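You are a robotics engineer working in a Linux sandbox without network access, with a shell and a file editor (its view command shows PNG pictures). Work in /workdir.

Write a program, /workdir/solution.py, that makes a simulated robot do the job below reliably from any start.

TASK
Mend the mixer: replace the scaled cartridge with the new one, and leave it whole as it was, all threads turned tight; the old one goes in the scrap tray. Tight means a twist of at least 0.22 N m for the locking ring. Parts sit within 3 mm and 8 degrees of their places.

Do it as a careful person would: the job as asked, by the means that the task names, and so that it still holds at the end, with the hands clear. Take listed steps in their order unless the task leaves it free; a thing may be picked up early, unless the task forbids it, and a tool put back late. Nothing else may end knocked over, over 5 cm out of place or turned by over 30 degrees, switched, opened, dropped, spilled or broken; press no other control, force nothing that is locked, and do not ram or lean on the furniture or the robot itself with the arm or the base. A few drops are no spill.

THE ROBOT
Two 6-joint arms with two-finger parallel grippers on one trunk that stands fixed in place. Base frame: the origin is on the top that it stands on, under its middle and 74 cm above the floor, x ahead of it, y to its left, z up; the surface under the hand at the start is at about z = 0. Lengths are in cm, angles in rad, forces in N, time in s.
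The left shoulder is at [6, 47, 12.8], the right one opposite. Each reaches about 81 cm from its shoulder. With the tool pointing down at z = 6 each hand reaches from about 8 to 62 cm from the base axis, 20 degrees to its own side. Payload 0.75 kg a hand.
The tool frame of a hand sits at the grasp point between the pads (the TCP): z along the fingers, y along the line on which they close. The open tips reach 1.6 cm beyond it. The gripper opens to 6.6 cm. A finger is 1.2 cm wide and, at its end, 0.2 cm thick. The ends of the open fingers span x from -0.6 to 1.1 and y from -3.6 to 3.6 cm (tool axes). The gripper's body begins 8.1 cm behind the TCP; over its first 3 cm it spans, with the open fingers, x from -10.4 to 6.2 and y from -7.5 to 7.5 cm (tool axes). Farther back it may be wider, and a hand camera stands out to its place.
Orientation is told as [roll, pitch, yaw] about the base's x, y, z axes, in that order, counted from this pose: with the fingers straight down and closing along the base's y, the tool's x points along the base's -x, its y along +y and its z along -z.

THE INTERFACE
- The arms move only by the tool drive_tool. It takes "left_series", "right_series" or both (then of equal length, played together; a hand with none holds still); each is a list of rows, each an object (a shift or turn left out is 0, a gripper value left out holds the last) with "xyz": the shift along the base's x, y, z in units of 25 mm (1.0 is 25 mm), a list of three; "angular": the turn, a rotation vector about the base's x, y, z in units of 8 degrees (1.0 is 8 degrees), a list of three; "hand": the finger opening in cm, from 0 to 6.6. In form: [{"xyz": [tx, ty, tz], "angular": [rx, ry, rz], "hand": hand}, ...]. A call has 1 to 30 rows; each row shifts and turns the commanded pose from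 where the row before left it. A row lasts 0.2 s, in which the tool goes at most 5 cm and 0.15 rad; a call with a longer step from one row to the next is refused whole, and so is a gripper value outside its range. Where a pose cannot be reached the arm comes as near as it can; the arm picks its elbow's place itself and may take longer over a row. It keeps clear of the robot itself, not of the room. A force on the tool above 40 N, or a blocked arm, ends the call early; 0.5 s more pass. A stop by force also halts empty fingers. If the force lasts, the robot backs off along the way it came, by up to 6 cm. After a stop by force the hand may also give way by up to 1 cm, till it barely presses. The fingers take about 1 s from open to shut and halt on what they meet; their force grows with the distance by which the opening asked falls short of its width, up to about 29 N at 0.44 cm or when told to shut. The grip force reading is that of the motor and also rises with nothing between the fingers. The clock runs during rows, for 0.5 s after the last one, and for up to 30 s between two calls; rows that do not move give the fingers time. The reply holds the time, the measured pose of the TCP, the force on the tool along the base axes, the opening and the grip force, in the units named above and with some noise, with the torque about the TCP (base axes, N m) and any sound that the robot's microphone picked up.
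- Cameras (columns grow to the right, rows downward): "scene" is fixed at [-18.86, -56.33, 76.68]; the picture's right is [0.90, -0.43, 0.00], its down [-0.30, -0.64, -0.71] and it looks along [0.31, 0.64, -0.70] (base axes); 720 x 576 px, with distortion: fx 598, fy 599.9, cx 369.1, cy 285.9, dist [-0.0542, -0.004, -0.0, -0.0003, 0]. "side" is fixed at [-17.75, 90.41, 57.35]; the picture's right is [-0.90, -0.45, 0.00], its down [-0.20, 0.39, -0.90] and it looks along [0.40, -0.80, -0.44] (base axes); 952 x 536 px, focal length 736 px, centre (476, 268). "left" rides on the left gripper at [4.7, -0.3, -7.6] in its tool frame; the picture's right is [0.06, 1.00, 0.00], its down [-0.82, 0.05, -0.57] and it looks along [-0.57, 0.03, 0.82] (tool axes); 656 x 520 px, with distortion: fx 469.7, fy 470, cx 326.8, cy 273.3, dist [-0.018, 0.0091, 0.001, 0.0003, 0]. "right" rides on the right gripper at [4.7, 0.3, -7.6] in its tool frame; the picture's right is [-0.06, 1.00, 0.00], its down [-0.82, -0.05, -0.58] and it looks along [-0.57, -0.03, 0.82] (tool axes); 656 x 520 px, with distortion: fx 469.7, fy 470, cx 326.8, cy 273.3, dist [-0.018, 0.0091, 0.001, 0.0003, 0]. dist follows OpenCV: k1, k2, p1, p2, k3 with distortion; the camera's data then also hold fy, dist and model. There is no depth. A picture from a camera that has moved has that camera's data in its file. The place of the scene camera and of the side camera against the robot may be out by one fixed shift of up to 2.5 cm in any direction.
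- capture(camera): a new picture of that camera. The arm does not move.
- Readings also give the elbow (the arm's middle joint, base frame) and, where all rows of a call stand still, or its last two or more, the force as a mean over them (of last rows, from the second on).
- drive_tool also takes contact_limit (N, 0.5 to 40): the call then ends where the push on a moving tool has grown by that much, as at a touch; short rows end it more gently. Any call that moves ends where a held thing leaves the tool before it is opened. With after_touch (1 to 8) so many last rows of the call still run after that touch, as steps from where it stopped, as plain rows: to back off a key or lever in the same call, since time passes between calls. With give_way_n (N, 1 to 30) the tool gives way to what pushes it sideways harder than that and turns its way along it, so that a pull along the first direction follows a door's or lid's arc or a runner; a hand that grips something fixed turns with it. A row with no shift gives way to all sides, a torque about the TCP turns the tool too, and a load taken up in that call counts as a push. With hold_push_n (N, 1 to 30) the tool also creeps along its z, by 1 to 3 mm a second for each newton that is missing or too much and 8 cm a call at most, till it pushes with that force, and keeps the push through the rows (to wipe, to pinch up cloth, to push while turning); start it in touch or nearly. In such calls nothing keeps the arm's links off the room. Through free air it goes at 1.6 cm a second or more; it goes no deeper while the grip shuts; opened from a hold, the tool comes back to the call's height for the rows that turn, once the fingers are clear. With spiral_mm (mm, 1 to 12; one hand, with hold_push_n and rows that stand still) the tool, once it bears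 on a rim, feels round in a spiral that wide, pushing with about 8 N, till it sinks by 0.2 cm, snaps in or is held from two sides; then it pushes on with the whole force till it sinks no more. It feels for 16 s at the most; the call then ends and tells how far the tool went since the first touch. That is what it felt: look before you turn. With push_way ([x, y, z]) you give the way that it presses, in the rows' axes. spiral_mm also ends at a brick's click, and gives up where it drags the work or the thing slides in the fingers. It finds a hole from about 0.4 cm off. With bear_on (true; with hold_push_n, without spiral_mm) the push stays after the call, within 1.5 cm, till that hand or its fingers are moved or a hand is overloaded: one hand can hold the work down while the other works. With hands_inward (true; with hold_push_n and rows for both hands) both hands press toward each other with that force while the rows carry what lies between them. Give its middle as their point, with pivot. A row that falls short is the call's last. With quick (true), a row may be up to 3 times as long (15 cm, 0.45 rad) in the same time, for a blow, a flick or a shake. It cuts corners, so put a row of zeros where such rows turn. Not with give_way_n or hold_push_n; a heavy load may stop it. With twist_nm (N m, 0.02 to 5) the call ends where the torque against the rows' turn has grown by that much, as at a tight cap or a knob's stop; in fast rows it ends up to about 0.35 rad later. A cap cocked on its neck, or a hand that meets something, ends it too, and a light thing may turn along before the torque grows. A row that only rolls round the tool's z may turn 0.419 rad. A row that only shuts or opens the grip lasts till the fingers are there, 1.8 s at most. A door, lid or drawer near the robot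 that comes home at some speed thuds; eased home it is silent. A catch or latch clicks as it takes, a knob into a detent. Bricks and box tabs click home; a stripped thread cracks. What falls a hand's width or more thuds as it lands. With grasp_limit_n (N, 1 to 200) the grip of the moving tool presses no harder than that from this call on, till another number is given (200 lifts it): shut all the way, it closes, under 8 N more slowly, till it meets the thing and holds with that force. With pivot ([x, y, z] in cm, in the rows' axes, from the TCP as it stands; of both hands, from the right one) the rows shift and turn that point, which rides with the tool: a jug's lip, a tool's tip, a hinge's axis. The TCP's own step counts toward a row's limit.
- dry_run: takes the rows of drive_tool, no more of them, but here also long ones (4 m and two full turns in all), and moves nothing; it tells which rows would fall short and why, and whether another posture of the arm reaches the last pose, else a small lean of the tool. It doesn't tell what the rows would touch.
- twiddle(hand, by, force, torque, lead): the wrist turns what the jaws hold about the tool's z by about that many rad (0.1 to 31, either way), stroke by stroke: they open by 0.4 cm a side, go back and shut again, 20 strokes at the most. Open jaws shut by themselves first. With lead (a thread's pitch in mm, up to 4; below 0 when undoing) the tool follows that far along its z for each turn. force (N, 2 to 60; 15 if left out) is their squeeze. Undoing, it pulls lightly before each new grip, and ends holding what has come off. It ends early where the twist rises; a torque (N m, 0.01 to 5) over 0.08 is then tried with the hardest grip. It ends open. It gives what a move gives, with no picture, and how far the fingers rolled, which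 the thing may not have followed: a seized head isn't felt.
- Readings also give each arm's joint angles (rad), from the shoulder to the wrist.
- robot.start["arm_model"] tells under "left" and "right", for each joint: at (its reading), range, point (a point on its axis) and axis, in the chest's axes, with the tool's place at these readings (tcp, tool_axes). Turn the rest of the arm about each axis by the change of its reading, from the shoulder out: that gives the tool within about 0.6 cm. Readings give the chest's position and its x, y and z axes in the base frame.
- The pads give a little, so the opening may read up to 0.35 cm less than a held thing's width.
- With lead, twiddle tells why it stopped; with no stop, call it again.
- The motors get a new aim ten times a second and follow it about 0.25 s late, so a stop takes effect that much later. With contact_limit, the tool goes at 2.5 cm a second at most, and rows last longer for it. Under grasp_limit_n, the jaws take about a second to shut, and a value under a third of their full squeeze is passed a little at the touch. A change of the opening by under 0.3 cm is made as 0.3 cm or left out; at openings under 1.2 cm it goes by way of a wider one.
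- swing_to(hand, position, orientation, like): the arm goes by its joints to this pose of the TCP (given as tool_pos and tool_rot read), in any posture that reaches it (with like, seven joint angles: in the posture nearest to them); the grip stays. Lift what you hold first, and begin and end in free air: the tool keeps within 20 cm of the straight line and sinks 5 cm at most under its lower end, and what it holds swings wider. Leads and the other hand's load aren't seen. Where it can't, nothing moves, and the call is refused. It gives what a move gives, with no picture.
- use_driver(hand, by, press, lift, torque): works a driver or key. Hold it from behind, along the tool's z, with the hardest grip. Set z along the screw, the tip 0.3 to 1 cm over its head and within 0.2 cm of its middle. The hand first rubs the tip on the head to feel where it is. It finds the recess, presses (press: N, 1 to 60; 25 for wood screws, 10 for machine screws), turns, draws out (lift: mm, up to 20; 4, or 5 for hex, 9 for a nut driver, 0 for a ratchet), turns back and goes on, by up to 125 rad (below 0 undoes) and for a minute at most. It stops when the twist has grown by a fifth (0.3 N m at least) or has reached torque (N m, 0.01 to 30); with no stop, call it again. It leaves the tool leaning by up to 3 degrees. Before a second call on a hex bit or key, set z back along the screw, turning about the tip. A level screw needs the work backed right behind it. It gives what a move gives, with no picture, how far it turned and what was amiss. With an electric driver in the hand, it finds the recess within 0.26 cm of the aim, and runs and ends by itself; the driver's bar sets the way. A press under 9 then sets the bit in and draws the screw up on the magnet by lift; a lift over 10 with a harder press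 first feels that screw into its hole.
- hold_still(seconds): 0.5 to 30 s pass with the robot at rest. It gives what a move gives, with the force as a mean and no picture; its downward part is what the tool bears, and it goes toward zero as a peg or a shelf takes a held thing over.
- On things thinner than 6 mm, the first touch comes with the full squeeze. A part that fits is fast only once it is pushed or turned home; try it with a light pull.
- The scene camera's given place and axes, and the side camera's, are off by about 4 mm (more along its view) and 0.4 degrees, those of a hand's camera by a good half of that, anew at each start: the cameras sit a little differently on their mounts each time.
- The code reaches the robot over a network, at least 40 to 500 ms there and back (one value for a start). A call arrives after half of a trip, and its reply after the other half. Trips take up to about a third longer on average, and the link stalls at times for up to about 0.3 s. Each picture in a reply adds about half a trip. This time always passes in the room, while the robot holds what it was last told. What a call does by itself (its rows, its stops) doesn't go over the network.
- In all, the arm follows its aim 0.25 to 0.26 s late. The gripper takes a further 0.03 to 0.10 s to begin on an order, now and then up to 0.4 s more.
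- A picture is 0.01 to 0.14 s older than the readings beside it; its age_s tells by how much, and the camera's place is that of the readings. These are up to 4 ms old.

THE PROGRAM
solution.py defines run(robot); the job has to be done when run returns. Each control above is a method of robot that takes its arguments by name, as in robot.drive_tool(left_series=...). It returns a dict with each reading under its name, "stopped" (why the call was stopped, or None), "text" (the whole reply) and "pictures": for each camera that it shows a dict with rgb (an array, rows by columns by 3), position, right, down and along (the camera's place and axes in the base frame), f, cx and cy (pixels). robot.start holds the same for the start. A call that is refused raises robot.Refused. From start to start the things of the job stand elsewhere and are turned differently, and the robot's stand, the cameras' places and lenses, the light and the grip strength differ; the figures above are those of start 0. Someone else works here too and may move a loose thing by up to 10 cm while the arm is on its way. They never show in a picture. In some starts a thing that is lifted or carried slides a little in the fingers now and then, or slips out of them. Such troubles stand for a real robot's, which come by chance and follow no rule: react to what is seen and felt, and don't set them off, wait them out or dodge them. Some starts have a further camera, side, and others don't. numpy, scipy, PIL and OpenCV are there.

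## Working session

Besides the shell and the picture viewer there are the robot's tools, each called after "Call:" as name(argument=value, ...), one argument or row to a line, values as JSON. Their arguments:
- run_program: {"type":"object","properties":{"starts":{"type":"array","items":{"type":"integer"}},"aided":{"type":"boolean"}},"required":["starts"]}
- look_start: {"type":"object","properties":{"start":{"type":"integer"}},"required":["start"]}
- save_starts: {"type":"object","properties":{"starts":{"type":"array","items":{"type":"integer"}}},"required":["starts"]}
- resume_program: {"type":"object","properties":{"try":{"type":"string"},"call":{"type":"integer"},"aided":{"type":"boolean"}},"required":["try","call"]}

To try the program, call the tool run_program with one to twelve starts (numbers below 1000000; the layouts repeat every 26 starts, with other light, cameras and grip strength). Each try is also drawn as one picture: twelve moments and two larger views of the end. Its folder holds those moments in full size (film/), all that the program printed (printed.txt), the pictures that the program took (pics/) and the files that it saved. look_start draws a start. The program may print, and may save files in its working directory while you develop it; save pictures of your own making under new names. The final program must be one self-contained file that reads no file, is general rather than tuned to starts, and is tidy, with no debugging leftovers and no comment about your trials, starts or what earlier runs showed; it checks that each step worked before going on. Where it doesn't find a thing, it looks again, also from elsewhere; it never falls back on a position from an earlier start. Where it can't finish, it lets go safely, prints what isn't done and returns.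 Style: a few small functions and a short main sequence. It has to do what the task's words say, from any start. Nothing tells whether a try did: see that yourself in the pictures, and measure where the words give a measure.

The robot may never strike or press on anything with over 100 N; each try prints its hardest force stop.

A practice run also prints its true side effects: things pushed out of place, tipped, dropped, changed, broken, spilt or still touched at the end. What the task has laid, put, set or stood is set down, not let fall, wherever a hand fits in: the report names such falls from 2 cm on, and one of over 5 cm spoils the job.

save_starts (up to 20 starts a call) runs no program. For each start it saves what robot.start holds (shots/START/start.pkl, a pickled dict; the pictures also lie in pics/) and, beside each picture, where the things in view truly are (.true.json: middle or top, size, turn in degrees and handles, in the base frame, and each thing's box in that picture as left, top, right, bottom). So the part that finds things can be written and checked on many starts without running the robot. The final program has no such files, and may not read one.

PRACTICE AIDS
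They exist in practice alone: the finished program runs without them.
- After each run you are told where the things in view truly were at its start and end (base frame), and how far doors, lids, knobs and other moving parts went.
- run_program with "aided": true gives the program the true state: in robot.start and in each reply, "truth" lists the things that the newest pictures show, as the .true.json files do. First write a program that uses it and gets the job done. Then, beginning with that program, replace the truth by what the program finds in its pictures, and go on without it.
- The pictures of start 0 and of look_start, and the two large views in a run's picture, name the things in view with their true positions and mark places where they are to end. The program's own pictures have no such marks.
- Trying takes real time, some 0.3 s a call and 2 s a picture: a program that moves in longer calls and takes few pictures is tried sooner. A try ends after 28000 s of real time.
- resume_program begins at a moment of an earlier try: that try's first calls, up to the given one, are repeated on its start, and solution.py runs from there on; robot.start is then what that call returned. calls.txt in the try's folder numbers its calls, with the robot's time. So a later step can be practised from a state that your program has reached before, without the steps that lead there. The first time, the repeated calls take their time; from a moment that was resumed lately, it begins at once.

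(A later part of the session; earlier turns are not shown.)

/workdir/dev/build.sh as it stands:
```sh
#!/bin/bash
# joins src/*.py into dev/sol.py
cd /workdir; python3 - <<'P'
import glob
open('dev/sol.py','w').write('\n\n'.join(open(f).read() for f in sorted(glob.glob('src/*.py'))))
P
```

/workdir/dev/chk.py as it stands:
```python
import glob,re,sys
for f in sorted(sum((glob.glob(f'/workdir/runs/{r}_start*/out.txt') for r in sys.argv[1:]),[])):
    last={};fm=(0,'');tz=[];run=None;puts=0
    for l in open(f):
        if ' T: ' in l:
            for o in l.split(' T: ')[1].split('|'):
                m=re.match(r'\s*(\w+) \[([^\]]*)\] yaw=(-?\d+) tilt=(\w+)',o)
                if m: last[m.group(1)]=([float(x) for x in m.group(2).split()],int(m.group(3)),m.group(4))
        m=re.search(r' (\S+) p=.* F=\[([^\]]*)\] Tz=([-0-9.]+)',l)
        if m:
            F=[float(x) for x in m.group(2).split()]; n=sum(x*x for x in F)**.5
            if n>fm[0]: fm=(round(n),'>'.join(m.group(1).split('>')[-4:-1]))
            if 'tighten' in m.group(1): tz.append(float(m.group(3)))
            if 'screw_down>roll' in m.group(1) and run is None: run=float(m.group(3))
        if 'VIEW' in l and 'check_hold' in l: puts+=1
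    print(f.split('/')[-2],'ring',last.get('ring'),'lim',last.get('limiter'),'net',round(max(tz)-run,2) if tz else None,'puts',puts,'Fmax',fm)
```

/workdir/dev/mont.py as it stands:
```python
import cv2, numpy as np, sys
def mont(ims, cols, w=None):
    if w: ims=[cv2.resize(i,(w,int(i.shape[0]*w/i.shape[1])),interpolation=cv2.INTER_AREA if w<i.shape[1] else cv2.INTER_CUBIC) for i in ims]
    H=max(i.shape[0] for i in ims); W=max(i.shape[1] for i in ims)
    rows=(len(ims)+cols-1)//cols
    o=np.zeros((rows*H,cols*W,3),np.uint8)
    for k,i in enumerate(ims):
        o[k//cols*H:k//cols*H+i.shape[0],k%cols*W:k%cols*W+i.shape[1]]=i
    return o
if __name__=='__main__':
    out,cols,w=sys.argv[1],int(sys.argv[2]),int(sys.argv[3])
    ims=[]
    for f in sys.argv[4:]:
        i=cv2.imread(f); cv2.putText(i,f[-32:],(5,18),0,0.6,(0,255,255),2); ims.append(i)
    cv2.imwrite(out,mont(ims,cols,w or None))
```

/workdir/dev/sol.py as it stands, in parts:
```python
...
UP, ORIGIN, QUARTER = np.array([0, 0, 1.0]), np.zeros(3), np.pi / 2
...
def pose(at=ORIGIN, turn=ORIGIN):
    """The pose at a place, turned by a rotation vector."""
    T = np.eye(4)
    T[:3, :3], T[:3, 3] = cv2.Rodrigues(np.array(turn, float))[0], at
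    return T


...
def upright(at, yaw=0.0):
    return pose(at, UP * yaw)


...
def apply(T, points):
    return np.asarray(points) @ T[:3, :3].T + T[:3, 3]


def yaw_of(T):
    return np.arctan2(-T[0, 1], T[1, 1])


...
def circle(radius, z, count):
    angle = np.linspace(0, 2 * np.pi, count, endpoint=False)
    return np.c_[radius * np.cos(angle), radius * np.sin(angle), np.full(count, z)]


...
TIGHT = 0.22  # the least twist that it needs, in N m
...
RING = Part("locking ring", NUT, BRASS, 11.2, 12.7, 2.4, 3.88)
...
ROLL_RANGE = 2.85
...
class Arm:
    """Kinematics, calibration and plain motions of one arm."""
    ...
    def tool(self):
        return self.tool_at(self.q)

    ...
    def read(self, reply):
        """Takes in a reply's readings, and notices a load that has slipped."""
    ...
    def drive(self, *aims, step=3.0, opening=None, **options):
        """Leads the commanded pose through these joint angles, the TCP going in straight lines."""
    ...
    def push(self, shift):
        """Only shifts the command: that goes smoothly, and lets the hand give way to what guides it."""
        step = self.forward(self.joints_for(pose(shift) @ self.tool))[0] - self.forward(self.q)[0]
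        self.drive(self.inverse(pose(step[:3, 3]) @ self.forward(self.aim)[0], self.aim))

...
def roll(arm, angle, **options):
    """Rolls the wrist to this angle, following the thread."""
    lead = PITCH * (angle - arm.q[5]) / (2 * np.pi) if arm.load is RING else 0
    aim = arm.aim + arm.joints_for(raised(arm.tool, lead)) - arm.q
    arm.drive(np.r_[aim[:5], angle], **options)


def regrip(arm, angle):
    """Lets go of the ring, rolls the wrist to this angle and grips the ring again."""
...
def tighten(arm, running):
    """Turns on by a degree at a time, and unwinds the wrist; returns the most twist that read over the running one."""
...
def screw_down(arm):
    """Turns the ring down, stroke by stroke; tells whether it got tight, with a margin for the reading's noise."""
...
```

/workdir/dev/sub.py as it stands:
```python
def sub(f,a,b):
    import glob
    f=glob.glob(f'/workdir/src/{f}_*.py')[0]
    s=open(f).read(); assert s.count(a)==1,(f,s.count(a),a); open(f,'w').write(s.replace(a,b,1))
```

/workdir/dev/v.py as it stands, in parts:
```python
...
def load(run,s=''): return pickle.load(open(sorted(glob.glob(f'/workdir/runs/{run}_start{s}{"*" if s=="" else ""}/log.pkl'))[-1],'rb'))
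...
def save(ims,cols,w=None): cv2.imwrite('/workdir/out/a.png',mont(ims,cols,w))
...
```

```bash
cd /workdir; cat > dev/tw.py <<'E'
import sys,glob,pickle; sys.path.insert(0,'/workdir/dev')
import sol,numpy as np
for run in sys.argv[1:]:
  for f in sorted(glob.glob(f'/workdir/runs/{run}_start*/log.pkl')):
    C=[c for c in pickle.load(open(f,'rb'))['calls'] if 'screw_down' in c['where']]
    def ring(c):
        o=[o for o in c['truth'] or [] if 'locking' in o['name']]; return o[0]['yaw'] if o else np.nan
    for i,c in enumerate(C):
        if c['where'].endswith('screw_down>roll') and (c['stopped'] or (i+1<len(C) and 'tighten' in C[i+1]['where'])):
            p=C[i-1]; n=[d for d in C[i+1:i+13] if 'tighten' in d['where']]
            print(f.split('/')[-2],'stop' if c['stopped'] else 'high',f"Tz0={p['T'][2]:.2f} wrist {np.degrees(p['q'][5]-c['q'][5]):.0f} ring {(ring(p)-ring(c))%360:.0f} w={p['w']}->{c['w']} xy={c['tool'][:2,3].round(2)} Tz={c['T'][2]:.2f} then",' '.join(f"{d['T'][2]:.2f}" for d in n),f"ring+{(ring(c)-ring(n[-1]))%360:.0f} w={n[-1]['w']}" if n else '')
E
python3 dev/tw.py 029 031 032 034
```

```text
029_start16 stop Tz0=0.13 wrist 45 ring 33 w=3.91->3.88 xy=[0.15 0.09] Tz=-0.21 then 0.21 0.56 -0.25 ring+0 w=3.88
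029_start4 stop Tz0=0.14 wrist 27 ring 15 w=3.94->3.87 xy=[0.03 0.06] Tz=-0.47 then 0.05 0.42 0.60 -0.41 ring+1 w=3.87
029_start6 stop Tz0=0.17 wrist 29 ring 25 w=3.89->3.83 xy=[-0.19  0.53] Tz=-0.42 then 0.27 0.35 0.37 0.38 0.40 0.45 0.51 -0.34 ring+0 w=3.78
029_start8 stop Tz0=0.17 wrist 25 ring 20 w=3.86->3.88 xy=[0.03 0.16] Tz=-0.25 then 0.30 0.65 -0.22 ring+0 w=3.88
029_start9 stop Tz0=0.17 wrist 27 ring 19 w=3.88->3.88 xy=[-0.05 -0.01] Tz=-0.21 then 0.02 0.68 -0.23 ring+0 w=3.88
031_start18 stop Tz0=0.21 wrist 52 ring 17 w=3.92->3.65 xy=[-0.    0.89] Tz=-0.35 then 0.00 0.38 0.23 0.30 0.12 0.15 0.22 0.34 0.37 0.44 -0.24 ring+0 w=3.48
031_start18 stop Tz0=-0.24 wrist 15 ring 3 w=3.48->3.04 xy=[0.52 1.67] Tz=-0.06 then 0.32 0.74 0.02 ring+0 w=3.02
031_start26 stop Tz0=0.14 wrist 22 ring 15 w=3.89->3.87 xy=[0.04 0.25] Tz=-0.50 then -0.03 0.37 0.59 -0.48 ring+0 w=3.85
031_start27 stop Tz0=0.15 wrist 26 ring 20 w=3.89->3.89 xy=[-0.04 -0.11] Tz=-0.34 then 0.14 0.60 -0.38 ring+0 w=3.86
031_start28 stop Tz0=0.17 wrist 24 ring 18 w=3.86->3.89 xy=[0.08 0.12] Tz=-0.33 then 0.28 0.51 -0.18 ring+0 w=3.89
031_start29 stop Tz0=0.16 wrist 23 ring 17 w=3.88->3.88 xy=[-0.12  0.04] Tz=-0.29 then 0.26 0.54 -0.23 ring+1 w=3.88
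031_start31 stop Tz0=0.15 wrist 46 ring 18 w=3.91->3.73 xy=[-0.08  0.84] Tz=-0.40 then 0.03 0.31 0.39 0.28 0.21 0.33 0.25 0.35 0.45 0.51 -0.38 ring+0 w=3.56
031_start33 stop Tz0=0.12 wrist 37 ring 29 w=3.89->3.86 xy=[ 0.03 -0.14] Tz=-0.30 then 0.09 0.51 -0.33 ring+0 w=3.86
031_start38 stop Tz0=0.12 wrist 21 ring 20 w=3.88->3.88 xy=[-0.02 -0.09] Tz=-0.38 then 0.11 0.57 -0.30 ring+0 w=3.88
031_start39 stop Tz0=0.15 wrist 25 ring 18 w=3.91->3.86 xy=[ 0.09 -0.13] Tz=-0.53 then -0.03 0.40 0.62 -0.36 ring+0 w=3.86
031_start40 stop Tz0=0.15 wrist 81 ring 75 w=3.89->3.88 xy=[ 0.04 -0.12] Tz=-0.44 then 0.03 0.59 -0.33 ring+0 w=3.88
031_start41 stop Tz0=0.18 wrist 34 ring 30 w=3.88->3.88 xy=[ 0.09 -0.08] Tz=-0.45 then 0.27 0.59 -0.27 ring+0 w=3.88
031_start44 stop Tz0=0.10 wrist 53 ring 53 w=3.9->3.9 xy=[ 0.13 -0.11] Tz=-0.43 then -0.02 0.47 0.66 -0.37 ring+0 w=3.9
032_start29 stop Tz0=0.19 wrist 25 ring 20 w=3.88->3.88 xy=[-0.12  0.01] Tz=-0.27 then 0.19 0.54 -0.23 ring+0 w=3.88
032_start30 high Tz0=0.06 wrist 101 ring 102 w=3.91->3.89 xy=[0.16 0.01] Tz=0.18 then 0.13 0.13 0.12 0.11 0.14 0.16 0.15 0.13 0.15 0.13 0.22 ring+12 w=3.89
032_start30 high Tz0=-0.01 wrist 16 ring 16 w=3.89->3.89 xy=[0.25 0.35] Tz=0.17 then 0.14 0.13 0.13 0.15 0.12 0.14 0.19 0.11 0.17 0.16 0.02 ring+11 w=3.89
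032_start30 high Tz0=0.08 wrist 101 ring 101 w=3.89->3.89 xy=[-0.02  0.23] Tz=0.17 then 0.14 0.15 0.15 0.14 0.16 0.12 0.16 0.15 0.14 0.15 -0.11 ring+12 w=3.89
032_start30 high Tz0=0.12 wrist 101 ring 102 w=3.86->3.86 xy=[-0.08  0.14] Tz=0.19 then 0.16 0.14 0.11 0.10 0.16 0.16 0.16 0.16 0.20 0.12 0.08 ring+12 w=3.86
032_start30 high Tz0=0.12 wrist 100 ring 100 w=3.86->3.86 xy=[0.05 0.14] Tz=0.42 then 0.04 ring+0 w=3.86
032_start32 stop Tz0=0.14 wrist 24 ring 17 w=3.88->3.88 xy=[-0.19 -0.01] Tz=-0.31 then 0.06 0.55 -0.28 ring+0 w=3.88
032_start34 stop Tz0=0.12 wrist 29 ring 19 w=3.91->3.89 xy=[ 0.16 -0.13] Tz=-0.39 then 0.00 0.49 0.54 -0.30 ring+0 w=3.86
032_start35 stop Tz0=0.13 wrist 30 ring 19 w=3.92->3.88 xy=[-0.2   0.13] Tz=-0.36 then 0.04 0.43 0.55 -0.32 ring+0 w=3.88
032_start36 stop Tz0=0.15 wrist 24 ring 22 w=3.85->3.89 xy=[0.03 0.13] Tz=-0.35 then 0.05 0.56 -0.35 ring+0 w=3.89
032_start37 stop Tz0=0.18 wrist 23 ring 18 w=3.91->3.89 xy=[ 0.01 -0.29] Tz=-0.60 then -0.05 0.34 0.63 -0.58 ring+0 w=3.89
032_start42 stop Tz0=0.17 wrist 28 ring 17 w=3.91->3.88 xy=[0.12 0.17] Tz=-0.31 then 0.24 0.51 -0.13 ring+1 w=3.88
032_start43 stop Tz0=0.17 wrist 26 ring 18 w=3.88->3.88 xy=[ 0.1  -0.06] Tz=-0.27 then 0.10 0.56 -0.31 ring+0 w=3.88
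032_start45 stop Tz0=0.17 wrist 46 ring 19 w=3.89->3.8 xy=[-0.02  0.63] Tz=-0.09 then 0.34 0.29 0.44 0.46 0.18 0.37 0.47 0.48 0.49 0.40 -0.18 ring+1 w=3.6
032_start52 stop Tz0=0.17 wrist 43 ring 17 w=3.92->3.68 xy=[-0.09  0.84] Tz=-0.52 then 0.02 0.28 0.36 0.48 -0.38 ring+1 w=3.68
032_start53 stop Tz0=0.20 wrist 25 ring 22 w=3.87->3.88 xy=[-0.18  0.29] Tz=-0.40 then 0.01 0.62 -0.29 ring+0 w=3.87
034_start23 stop Tz0=0.12 wrist 40 ring 37 w=3.91->3.84 xy=[-0.17  0.51] Tz=-0.32 then 0.03 0.32 0.35 0.40 0.41 0.48 -0.34 ring+1 w=3.81
```

```bash
cd /workdir; cat > dev/tw2.py <<'E'
import sys,glob,pickle; sys.path.insert(0,'/workdir/dev')
import sol,numpy as np
for run in sys.argv[1:]:
  for f in sorted(glob.glob(f'/workdir/runs/{run}_start*/log.pkl')):
    C=pickle.load(open(f,'rb'))['calls']
    def ring(c):
        o=[o for o in c['truth'] or [] if 'locking' in o['name']]; return o[0]['yaw'] if o else np.nan
    I=[i for i,c in enumerate(C) if c['where'].endswith('unscrew>roll')]
    i=I[0]; p,c=C[i-1],C[i]
    print(f.split('/')[-2],f"wrist {np.degrees(c['q'][5]-p['q'][5]):.0f} ring {(ring(c)-ring(p))%360:.0f} w={p['w']}->{c['w']} xy={p['tool'][:2,3].round(2)}->{c['tool'][:2,3].round(2)} z={p['tool'][2,3]:.2f}", 'all w',min(C[i]['w'] for i in I))
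E
python3 dev/tw2.py 031 032 034
cat > solution.py <<'E'
import sys,pickle; sys.path.insert(0,'/workdir/dev')
import sol, numpy as np
from sol import *
np.set_printoptions(precision=2,suppress=True,linewidth=200)
def run(robot):
    log=pickle.load(open('/workdir/runs/034_start23/log.pkl','rb'))
    arm=log['L']; arm.robot=robot; arm.load=None; arm.read(robot.start); arm.aim=arm.q
    RING.pose=pose(UP*RING.seat); arm.load=RING; arm.held=inv(arm.tool)@RING.pose
    for a in (2.85,2.1,1.3,0.5,-0.3,-1.1,-1.9):
        regrip(arm,a); p0=arm.tool[:3,3]; q0=arm.q[5]; out=[]
        try:
          for i in range(12):
            arm.drive(arm.aim-[0,0,0,0,0,0.03]); out.append(arm.twist)
        except Trouble as t: print(t)
        print(f"a={a} yaw={np.degrees(yaw_of(arm.tool)):.0f} p0={p0} d={arm.tool[:3,3]-p0} turned={np.degrees(q0-arm.q[5]):.0f} w={arm.opening}",np.array(out))
        arm.drive(np.r_[arm.aim[:5],arm.q[5]])
E
```

```text
031_start18 wrist 204 ring 203 w=3.92->3.92 xy=[ 0.21 -0.05]->[ 0.18 -0.02] z=13.85 all w 3.86
031_start26 wrist 203 ring 203 w=3.92->3.92 xy=[0.24 0.04]->[0.14 0.13] z=13.23 all w 3.85
031_start27 wrist 203 ring 203 w=3.92->3.92 xy=[-0.07 -0.03]->[-0.08 -0.05] z=13.36 all w 3.86
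031_start28 wrist 204 ring 204 w=3.93->3.91 xy=[0.16 0.06]->[0.06 0.16] z=13.68 all w 3.86
031_start29 wrist 204 ring 204 w=3.91->3.91 xy=[-0.08 -0.03]->[-0.05 -0.05] z=13.54 all w 3.88
031_start31 wrist 203 ring 204 w=3.91->3.91 xy=[0.06 0.03]->[ 0.14 -0.03] z=13.57 all w 3.86
031_start33 wrist 203 ring 204 w=3.89->3.89 xy=[ 0.04 -0.15]->[-0.01 -0.09] z=13.74 all w 3.86
031_start38 wrist 204 ring 204 w=3.89->3.89 xy=[-0.02 -0.08]->[ 0.03 -0.11] z=13.87 all w 3.89
031_start39 wrist 204 ring 204 w=3.91->3.91 xy=[ 0.01 -0.01]->[ 0.17 -0.14] z=13.49 all w 3.89
031_start40 wrist 203 ring 203 w=3.93->3.93 xy=[-0.02  0.06]->[ 0.19 -0.18] z=13.80 all w 3.86
031_start41 wrist 203 ring 203 w=3.92->3.92 xy=[ 0.1  -0.06]->[ 0.2  -0.11] z=13.75 all w 0.0
031_start44 wrist 204 ring 204 w=3.92->3.92 xy=[0.06 0.01]->[ 0.21 -0.15] z=13.62 all w 3.88
032_start29 wrist 203 ring 203 w=3.91->3.91 xy=[-0.04 -0.07]->[-0.08 -0.06] z=13.42 all w 3.88
032_start30 wrist 204 ring 203 w=3.93->3.91 xy=[0.12 0.11]->[0.24 0.  ] z=13.83 all w 3.89
032_start32 wrist 204 ring 204 w=3.92->3.92 xy=[-0.09 -0.11]->[-0.17 -0.06] z=13.75 all w 3.88
032_start34 wrist 204 ring 204 w=3.91->3.91 xy=[ 0.11 -0.05]->[ 0.18 -0.09] z=13.63 all w 3.86
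032_start35 wrist 204 ring 203 w=3.92->3.92 xy=[ 0.03 -0.14]->[-0.08 -0.07] z=13.48 all w 3.88
032_start36 wrist 203 ring 204 w=3.92->3.92 xy=[-0.08  0.26]->[0.16 0.  ] z=13.38 all w 3.85
032_start37 wrist 203 ring 204 w=3.92->3.92 xy=[-0.11 -0.09]->[-0.05 -0.16] z=13.51 all w 3.85
032_start42 wrist 203 ring 203 w=3.91->3.91 xy=[0.21 0.04]->[0.19 0.06] z=13.76 all w 3.88
032_start43 wrist 204 ring 204 w=3.92->3.92 xy=[0.04 0.05]->[ 0.23 -0.11] z=13.74 all w 3.86
032_start45 wrist 204 ring 204 w=3.89->3.89 xy=[0.04 0.05]->[ 0.2  -0.11] z=13.32 all w 3.86
032_start52 wrist 204 ring 204 w=3.92->3.92 xy=[0.13 0.04]->[ 0.24 -0.05] z=13.44 all w 3.84
032_start53 wrist 203 ring 203 w=3.92->3.93 xy=[-0.02  0.04]->[-0.07  0.07] z=13.80 all w 3.87
034_start23 wrist 203 ring 205 w=3.88->3.88 xy=[ 0.02 -0.05]->[-0.18  0.2 ] z=13.56 all w 3.88
```

Call:
resume_program(
  try="034_start23",
  call=468,
  aided=true,
)

```text
start 23: the program ran to its end; ended at 856 s after 126 calls; force stops 0; side effects: mx ring is still touched; picture: runs/037_start23/film.png
truly, at the start (base frame, cm): new cartridge middle [19.2, -5.5, 3.3], turned 49.0 degrees; mixer shroud middle [16.0, 12.0, 13.0], turned -90.0 degrees; mixer handle middle [13.0, 12.0, 16.5], turned -90.0 degrees; scrap top [20.0, -23.0, 0.4], turned -94.0 degrees; mixer leaflet middle [32.8, 37.2, 13.3], turned -87.0 degrees; notebook middle [47.0, -36.0, 0.7], turned -82.0 degrees; scrap tray middle [20.0, -23.0, 1.4], turned -94.0 degrees
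truly, at the end (base frame, cm): new cartridge middle [15.8, 12.0, 13.5], turned -93.0 degrees; heat limiter middle [0.9, 16.4, 0.5], turned -135.0 degrees; locking ring middle [16.0, 12.0, 12.6], turned 135.0 degrees; mixer shroud middle [16.3, 25.3, 2.2], turned 135.0 degrees; mixer handle middle [27.4, 0.8, 1.2], turned -45.0 degrees; scaled cartridge middle [20.1, -22.2, 3.7], turned -38.0 degrees; scrap top [20.0, -23.0, 0.4], turned -94.0 degrees; scrap tray middle [20.0, -23.0, 1.4], turned -94.0 degrees; mixer leaflet middle [32.8, 37.2, 13.3], turned -87.0 degrees; notebook middle [47.0, -36.0, 0.7], turned -82.0 degrees; marker pen middle [49.0, -21.0, 0.9], turned -15.0 degrees
a=2.85 yaw=67 p0=[-0.07  0.04 13.25] d=[-0.01  0.02  0.03] turned=19 w=3.88 [0.46 0.4  0.43 0.32 0.12 0.27 0.39 0.38 0.53 0.62 0.62 0.63]
a=2.1 yaw=22 p0=[-0.13  0.06 13.71] d=[-0.77 -0.27  0.01] turned=20 w=3.67 [0.46 0.46 0.44 0.24 0.26 0.26 0.36 0.41 0.48 0.53 0.36 0.08]
a=1.3 yaw=-21 p0=[-0.06  0.11 13.63] d=[0.05 0.02 0.  ] turned=20 w=3.88 [0.55 0.5  0.48 0.48 0.41 0.37 0.34 0.21 0.32 0.39 0.52 0.59]
a=0.5 yaw=-66 p0=[ 0.06  0.   13.59] d=[-0.01 -0.12 -0.  ] turned=20 w=3.88 [0.49 0.51 0.47 0.42 0.36 0.35 0.32 0.24 0.23 0.4  0.46 0.59]
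a=-0.3 yaw=-113 p0=[-0.05  0.05 13.6 ] d=[-0.01  0.06  0.01] turned=19 w=3.88 [0.55 0.5  0.26 0.41 0.34 0.26 0.26 0.26 0.4  0.6  0.67 0.64]
a=-1.1 yaw=-160 p0=[-0.07  0.09 13.55] d=[0.12 0.04 0.01] turned=19 w=3.88 [0.46 0.44 0.48 0.38 0.35 0.28 0.27 0.39 0.42 0.53 0.58 0.59]
a=-1.9 yaw=154 p0=[-0.01  0.11 13.36] d=[-0.02  0.02  0.02] turned=18 w=3.88 [0.5  0.42 0.4  0.35 0.34 0.31 0.3  0.33 0.47 0.52 0.65 0.73]
```

```bash
cd /workdir; python3 - <<'E'
import sys; sys.path.insert(0,'dev')
from sub import sub
sub('g','''    peak = arm.twist - running
    for _ in range(10):
        if peak < TIGHT + 0.13:
            arm.drive(arm.aim - [0, 0, 0, 0, 0, 0.02])
            peak = max(peak, arm.twist - running)
''','''    peak = 0
    for _ in range(10):
        if peak < TIGHT + 0.13 and arm.opening > RING.width - 0.12:  # less tells that the pads are rolling off
            arm.drive(arm.aim - [0, 0, 0, 0, 0, 0.02])
            peak = max(peak, arm.twist - running)
''')
sub('g','''    for _ in range(9):
        regrip(arm, ROLL_RANGE)
        arm.push(-0.15 * UP)
        for angle in np.linspace(ROLL_RANGE - 0.3, 0.1 - ROLL_RANGE, 4):
            roll(arm, angle, twist_nm=0.25)
            running = np.median(twists)
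            twists.append(arm.twist)
            peak = tighten(arm, running) if arm.stopped or arm.twist > running + 0.1 else 0
            if peak > TIGHT + 0.05:
                print(f"The locking ring is tightened with {peak:.2f} N m.")
                return True
    return False
''','''    for _ in range(14):
        regrip(arm, ROLL_RANGE)
        arm.push(-0.15 * UP)
        for angle in np.linspace(ROLL_RANGE - 0.3, 0.1 - ROLL_RANGE, 4):
            roll(arm, angle, twist_nm=0.13)
            if arm.stopped or arm.twist > np.median(twists) + 0.12:
                break
            twists.append(arm.twist)
        else:
            continue
        peak = tighten(arm, np.median(twists))
        if peak > TIGHT + 0.05:
            print(f"The locking ring is tightened with {peak:.2f} N m.")
            return True
    return False
''')
E
dev/build.sh; python3 dev/chk.py 031 032 | cut -c1-200
python3 - <<'E'
import sys,pickle; sys.path.insert(0,'/workdir/dev')
import sol
for r in ('031_start18','031_start31','032_start45','032_start52'):
    C=pickle.load(open(f'/workdir/runs/{r}/log.pkl','rb'))['calls']
    i=[i for i,c in enumerate(C) if c['where'].endswith('screw_down>roll') and c['stopped']][0]
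    print(r,C[i]['n'],[(c['n'],c['where'][-14:],round(c['q'][5],2)) for c in C[i-3:i+1]], [c['n'] for c in C if 'screw_down' in c['where']][0])
E
```

```text
031_start18 ring ([0.0, 0.0, 11.2], -120, '0') lim ([-0.1, 0.1, 13.95], 1, '0') net 0.57 puts 6 Fmax (24, 'put_on>goes_home>lower')
031_start26 ring ([0.0, 0.0, 11.2], -117, '0') lim ([0.0, 0.0, 13.95], -1, '0') net 0.47 puts 6 Fmax (21, 'put_on>goes_home>lower')
031_start27 ring ([0.0, 0.0, 11.2], -120, '0') lim ([0.0, 0.0, 13.95], 0, '0') net 0.44 puts 5 Fmax (20, 'put_on>goes_home>lower')
031_start28 ring ([0.0, 0.0, 11.2], -118, '0') lim ([-0.1, 0.0, 13.95], 0, '0') net 0.4 puts 7 Fmax (22, 'put_on>goes_home>lower')
031_start29 ring ([0.0, 0.0, 11.2], -117, '0') lim ([-0.1, 0.0, 13.95], 1, '0') net 0.4 puts 5 Fmax (23, 'reach_for>descend>steer')
031_start31 ring ([0.0, 0.0, 11.2], -120, '0') lim ([-0.1, 0.0, 13.95], 2, '0') net 0.35 puts 5 Fmax (21, 'put_on>goes_home>lower')
031_start33 ring ([0.0, 0.0, 11.2], -112, '0') lim ([0.0, 0.0, 13.95], 1, '0') net 0.4 puts 5 Fmax (20, 'put_on>goes_home>lower')
031_start38 ring ([0.0, 0.0, 11.2], -119, '0') lim ([-0.1, 0.0, 13.95], 0, '0') net 0.42 puts 5 Fmax (20, 'put_on>goes_home>lower')
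031_start39 ring ([0.0, 0.0, 11.2], -117, '0') lim ([0.0, 0.0, 13.95], 0, '0') net 0.49 puts 5 Fmax (23, 'put_on>goes_home>lower')
031_start40 ring ([0.0, 0.0, 11.2], -176, '0') lim ([-0.1, 0.1, 13.95], 0, '0') net 0.49 puts 5 Fmax (23, 'put_on>goes_home>lower')
031_start41 ring ([0.0, 0.0, 11.2], 163, '0') lim ([0.0, 0.0, 13.95], 0, '0') net 0.46 puts 5 Fmax (21, 'put_on>goes_home>lower')
031_start44 ring ([0.0, 0.0, 11.2], -164, '0') lim ([-0.1, 0.0, 13.95], 1, '0') net 0.47 puts 7 Fmax (19, 'put_on>goes_home>lower')
032_start29 ring ([0.0, 0.0, 11.2], -118, '0') lim ([0.0, 0.0, 13.95], 1, '0') net 0.37 puts 5 Fmax (23, 'put_on>goes_home>lower')
032_start30 ring ([0.0, 0.0, 11.2], -113, '0') lim ([-0.1, 0.0, 13.95], 0, '0') net 0.16 puts 5 Fmax (21, 'put_on>goes_home>lower')
032_start32 ring ([0.0, 0.0, 11.2], -119, '0') lim ([-0.1, 0.0, 13.95], 0, '0') net 0.41 puts 5 Fmax (19, 'put_on>goes_home>lower')
032_start34 ring ([0.0, 0.0, 11.2], -125, '0') lim ([0.0, -0.1, 13.95], 0, '0') net 0.36 puts 5 Fmax (20, 'put_on>goes_home>lower')
032_start35 ring ([0.0, 0.0, 11.2], -119, '0') lim ([0.0, -0.1, 13.95], 0, '0') net 0.45 puts 5 Fmax (21, 'put_on>goes_home>lower')
032_start36 ring ([0.0, 0.0, 11.2], -120, '0') lim ([0.0, 0.0, 13.95], 0, '0') net 0.41 puts 5 Fmax (20, 'put_on>goes_home>lower')
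032_start37 ring ([0.0, 0.0, 11.2], -120, '0') lim ([0.0, 0.0, 13.95], 0, '0') net 0.51 puts 7 Fmax (20, 'put_on>goes_home>lower')
032_start42 ring ([0.0, 0.0, 11.2], -117, '0') lim ([-0.1, 0.0, 13.95], 1, '0') net 0.37 puts 5 Fmax (23, 'put_on>goes_home>lower')
032_start43 ring ([0.0, 0.0, 11.2], -117, '0') lim ([0.0, 0.0, 13.95], 0, '0') net 0.39 puts 6 Fmax (22, 'put_on>goes_home>lower')
032_start45 ring ([0.0, 0.0, 11.2], -124, '0') lim ([0.0, -0.1, 13.95], 0, '0') net 0.32 puts 5 Fmax (22, 'put_on>goes_home>lower')
032_start52 ring ([0.0, 0.0, 11.2], -118, '0') lim ([-0.1, 0.0, 13.95], 0, '0') net 0.37 puts 5 Fmax (23, 'put_on>goes_home>lower')
032_start53 ring ([0.0, 0.0, 11.2], -117, '0') lim ([0.0, 0.0, 13.95], 1, '0') net 0.48 puts 6 Fmax (21, 'put_on>goes_home>lower')
031_start18 460 [(457, 'crew_down>push', np.float64(2.86)), (458, 'crew_down>roll', np.float64(2.57)), (459, 'crew_down>roll', np.float64(0.81)), (460, 'crew_down>roll', np.float64(-0.09))] 413
031_start31 444 [(441, 'crew_down>push', np.float64(2.83)), (442, 'crew_down>roll', np.float64(2.54)), (443, 'crew_down>roll', np.float64(0.78)), (444, 'crew_down>roll', np.float64(-0.02))] 398
032_start45 491 [(488, 'crew_down>push', np.float64(2.84)), (489, 'crew_down>roll', np.float64(2.55)), (490, 'crew_down>roll', np.float64(0.79)), (491, 'crew_down>roll', np.float64(-0.01))] 454
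032_start52 465 [(462, 'crew_down>push', np.float64(2.86)), (463, 'crew_down>roll', np.float64(2.56)), (464, 'crew_down>roll', np.float64(0.8)), (465, 'crew_down>roll', np.float64(0.04))] 416
```

```bash
cd /workdir; cat > solution.py <<'E'
import sys,pickle,glob; sys.path.insert(0,'/workdir/dev')
import sol, numpy as np
from sol import *
np.set_printoptions(precision=2,suppress=True,linewidth=200)
def run(robot):
    for r in ('031_start18','031_start31','032_start45','032_start52'):
        log=pickle.load(open(f'/workdir/runs/{r}/log.pkl','rb'))
        c=[c for c in log['calls'] if abs(c['t']-robot.start['t'])<.2 and c['where'].endswith('screw_down>roll')]
        if c: break
    c=c[0]; arm=log['L']; arm.robot=robot; arm.load=None; arm.read(robot.start); arm.aim=c['aim']; arm.load=RING; arm.held=c['held']
    rd=Arm.read
    def read(s,r):
        rd(s,r); o=[o['yaw'] for o in r['truth'] if 'locking' in o['name']]
        if s.load: print(f"q5={np.degrees(s.q[5]):.0f} ring={o} p={s.tool[:3,3]} Tz={s.twist} w={s.opening}",'STOP' if s.stopped else '')
    Arm.read=read; arm.read(robot.start)
    roll(arm,np.linspace(ROLL_RANGE - 0.3, 0.1 - ROLL_RANGE, 4)[2],twist_nm=0.13)
    print('peak',tighten(arm,0.15))
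    print(screw_down(arm))
E
```

```text
(no output)
```

Call:
resume_program(
  try="031_start18",
  call=459,
  aided=true,
)

```text
start 18: the program ran to its end; ended at 741 s after 17 calls; force stops 0; side effects: mx ring is still touched; picture: runs/038_start18/film.png
truly, at the start (base frame, cm): new cartridge middle [5.2, 7.9, 3.3], turned -2.0 degrees; mixer shroud middle [16.0, 12.0, 13.0], turned -90.0 degrees; mixer handle middle [13.0, 12.0, 16.5], turned -90.0 degrees; scrap top [20.0, -23.0, 0.4], turned -94.0 degrees; mixer leaflet middle [43.9, 39.5, 13.3], turned -83.0 degrees; notebook middle [47.0, -36.0, 0.7], turned -82.0 degrees; scrap tray middle [20.0, -23.0, 1.4], turned -94.0 degrees
truly, at the end (base frame, cm): new cartridge middle [15.8, 12.0, 13.5], turned -85.0 degrees; heat limiter middle [23.4, -0.1, 0.5], turned -136.0 degrees; locking ring middle [16.0, 12.0, 12.6], turned 153.0 degrees; mixer shroud middle [29.5, 12.0, 2.2], turned -90.0 degrees; mixer handle middle [24.5, 26.9, 1.2], turned 179.0 degrees; scaled cartridge middle [20.2, -23.4, 3.7], turned -29.0 degrees; scrap top [20.0, -23.0, 0.4], turned -94.0 degrees; scrap tray middle [20.0, -23.0, 1.4], turned -94.0 degrees; mixer leaflet middle [43.9, 39.5, 13.3], turned -83.0 degrees; notebook middle [47.0, -36.0, 0.7], turned -82.0 degrees; marker pen middle [49.0, -21.0, 0.9], turned -15.0 degrees
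q5=46 ring=[] p=[ 0.29 -0.04 13.81] Tz=0.2 w=3.92 
q5=20 ring=[] p=[ 0.11  0.09 13.8 ] Tz=-0.28 w=3.86 STOP
q5=20 ring=[] p=[ 0.11  0.09 13.8 ] Tz=0.13 w=3.86 
q5=20 ring=[] p=[ 0.11  0.08 13.79] Tz=0.53 w=3.86 
q5=20 ring=[] p=[ 0.11  0.09 13.8 ] Tz=-0.28 w=3.86 
peak 0.38
q5=165 ring=[] p=[ 0.2   0.12 13.63] Tz=-0.08 w=3.89 
q5=159 ring=[] p=[ 0.21  0.07 13.66] Tz=-0.55 w=3.86 STOP
q5=159 ring=[] p=[ 0.2   0.07 13.65] Tz=-0.04 w=3.86 
q5=159 ring=[] p=[ 0.2   0.07 13.66] Tz=0.37 w=3.86 
q5=157 ring=[] p=[ 0.21  0.06 13.65] Tz=0.55 w=3.86 
q5=158 ring=[] p=[ 0.21  0.07 13.65] Tz=-0.4 w=3.86 
The locking ring is tightened with 0.40 N m.
True
```

Call:
resume_program(
  try="032_start45",
  call=490,
  aided=true,
)

```text
start 45: the program ran to its end; ended at 862 s after 17 calls; force stops 0; side effects: mx ring is still touched; picture: runs/039_start45/film.png
truly, at the start (base frame, cm): new cartridge middle [18.2, -10.5, 3.3], turned -121.0 degrees; mixer shroud middle [16.0, 2.0, 13.0], turned -90.0 degrees; mixer handle middle [13.0, 2.0, 16.5], turned -90.0 degrees; scrap top [17.4, -23.9, 0.4], turned 103.0 degrees; mixer leaflet middle [35.2, 41.2, 13.3], turned -80.0 degrees; scrap tray middle [17.4, -23.9, 1.4], turned 103.0 degrees; marker pen middle [49.0, -31.0, 0.9], turned -15.0 degrees; notebook middle [47.0, -46.0, 0.7], turned -82.0 degrees
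truly, at the end (base frame, cm): new cartridge middle [15.9, 2.0, 13.5], turned -90.0 degrees; heat limiter middle [4.0, 14.1, 0.5], turned -44.0 degrees; locking ring middle [16.0, 2.0, 12.6], turned 147.0 degrees; mixer shroud middle [28.0, 8.2, 2.2], turned -89.0 degrees; mixer handle middle [12.5, 17.6, 1.2], turned -135.0 degrees; scaled cartridge middle [17.7, -24.3, 3.7], turned -24.0 degrees; scrap top [17.4, -23.9, 0.4], turned 103.0 degrees; scrap tray middle [17.4, -23.9, 1.4], turned 103.0 degrees; mixer leaflet middle [35.2, 41.2, 13.3], turned -80.0 degrees
q5=45 ring=[] p=[ 0.2  -0.12 13.55] Tz=0.19 w=3.89 
q5=22 ring=[] p=[ 0.1  -0.08 13.54] Tz=-0.48 w=3.89 STOP
q5=23 ring=[] p=[ 0.1  -0.08 13.54] Tz=0.01 w=3.86 
q5=22 ring=[] p=[ 0.1  -0.07 13.54] Tz=0.52 w=3.86 
q5=23 ring=[] p=[ 0.1  -0.07 13.54] Tz=-0.42 w=3.86 
peak 0.37
q5=164 ring=[] p=[ 0.12  0.1  13.63] Tz=0.06 w=3.89 
q5=157 ring=[] p=[ 0.13  0.01 13.64] Tz=-0.45 w=3.89 STOP
q5=157 ring=[] p=[ 0.13  0.01 13.64] Tz=0.07 w=3.86 
q5=157 ring=[] p=[ 0.13  0.01 13.64] Tz=0.48 w=3.86 
q5=156 ring=[] p=[ 0.13  0.   13.64] Tz=0.65 w=3.89 
q5=156 ring=[] p=[ 0.13  0.   13.64] Tz=-0.41 w=3.89 
The locking ring is tightened with 0.50 N m.
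True
```

Call:
resume_program(
  try="032_start52",
  call=464,
  aided=true,
)

```text
start 52: the program ran to its end; ended at 744 s after 17 calls; force stops 0; side effects: mx ring is still touched; picture: runs/040_start52/film.png
truly, at the start (base frame, cm): new cartridge middle [23.8, -2.8, 3.3], turned -170.0 degrees; mixer shroud middle [16.0, 7.0, 13.0], turned -90.0 degrees; mixer handle middle [13.0, 7.0, 16.5], turned -90.0 degrees; scrap top [11.6, -23.1, 0.4], turned 97.0 degrees; mixer leaflet middle [46.0, 37.6, 13.3], turned -86.0 degrees; scrap tray middle [11.6, -23.1, 1.4], turned 97.0 degrees; marker pen middle [49.0, -26.0, 0.9], turned -15.0 degrees
truly, at the end (base frame, cm): new cartridge middle [15.8, 7.0, 13.5], turned -92.0 degrees; heat limiter middle [17.2, 22.0, 0.5], turned -44.0 degrees; locking ring middle [16.0, 7.0, 12.6], turned 151.0 degrees; mixer shroud middle [27.8, 10.0, 2.2], turned -90.0 degrees; mixer handle middle [25.7, 21.2, 1.2], turned -136.0 degrees; scaled cartridge middle [11.9, -23.4, 3.7], turned -14.0 degrees; scrap top [11.6, -23.1, 0.4], turned 97.0 degrees; scrap tray middle [11.6, -23.1, 1.4], turned 97.0 degrees; mixer leaflet middle [46.0, 37.6, 13.3], turned -86.0 degrees; marker pen middle [49.0, -26.0, 0.9], turned -15.0 degrees; notebook middle [47.0, -41.0, 0.7], turned -82.0 degrees
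q5=46 ring=[] p=[ 0.29 -0.05 13.5 ] Tz=0.17 w=3.92 
q5=21 ring=[] p=[ 0.06  0.16 13.5 ] Tz=-0.35 w=3.88 STOP
q5=21 ring=[] p=[ 0.06  0.16 13.5 ] Tz=0.06 w=3.84 
q5=21 ring=[] p=[ 0.07  0.16 13.5 ] Tz=0.48 w=3.88 
q5=20 ring=[] p=[ 0.08  0.14 13.5 ] Tz=0.55 w=3.88 
q5=20 ring=[] p=[ 0.08  0.15 13.5 ] Tz=-0.32 w=3.88 
peak 0.4
q5=165 ring=[] p=[ 0.17  0.03 13.54] Tz=0.01 w=3.92 
q5=158 ring=[] p=[ 0.17 -0.04 13.51] Tz=-0.41 w=3.88 STOP
q5=158 ring=[] p=[ 0.17 -0.04 13.51] Tz=0.22 w=3.84 
q5=157 ring=[] p=[ 0.17 -0.03 13.51] Tz=0.46 w=3.84 
q5=157 ring=[] p=[ 0.17 -0.02 13.51] Tz=0.51 w=3.84 
q5=157 ring=[] p=[ 0.17 -0.02 13.51] Tz=-0.36 w=3.84 
The locking ring is tightened with 0.36 N m.
True
```

```bash
cd /workdir; cat > dev/hm.py <<'E'
import sys; sys.path.insert(0,'/workdir/dev')
from v import *
ims=[]
for a in sys.argv[1:]:
    run,s=a.split('/'); log=load(run,s); b=log['bench']; M=log['M']
    h=b.height
    if 1:
        V=[v for v in log['views'] if v.tag.startswith('survey') and v.arm.side=='left']
    im=cv2.applyColorMap(np.clip((h+1)*9,0,255).astype(np.uint8),cv2.COLORMAP_VIRIDIS); im=cv2.resize(im,None,fx=2,fy=2,interpolation=cv2.INTER_NEAREST)
    px=lambda p:(int((p[0]+60)*4),int((p[1]+60)*4))
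    for o in log['start']:
        if 'leaflet' in o['name']:
            if not ims: print(o)
            T=upright(np.array(o['centre'])-M,np.radians(o['yaw'])); P=apply(T,np.array([[1,1,0],[1,-1,0],[-1,-1,0],[-1,1,0]])*o['size']/2)
            cv2.polylines(im,[np.array([px(p) for p in P])],True,(0,0,255),1)
    for arm in (b.left,b.right): cv2.circle(im,px(arm.shoulder),40,(255,255,255),1)
    im=im[::-1].copy(); cv2.putText(im,a,(5,20),0,.6,(255,255,255),1); ims.append(im)
save(ims,3)
E
python3 dev/hm.py 034/23 032/29 032/30 032/32 032/34 032/35 032/36 032/37 032/42
```

```text
{'name': 'mixer leaflet', 'centre': [32.8, 37.2, 13.3], 'size': [42.0, 19.3, 26.5], 'yaw': -87.0, 'tilt': 0, 'foot_top_z': [0.0, 26.5]}
```

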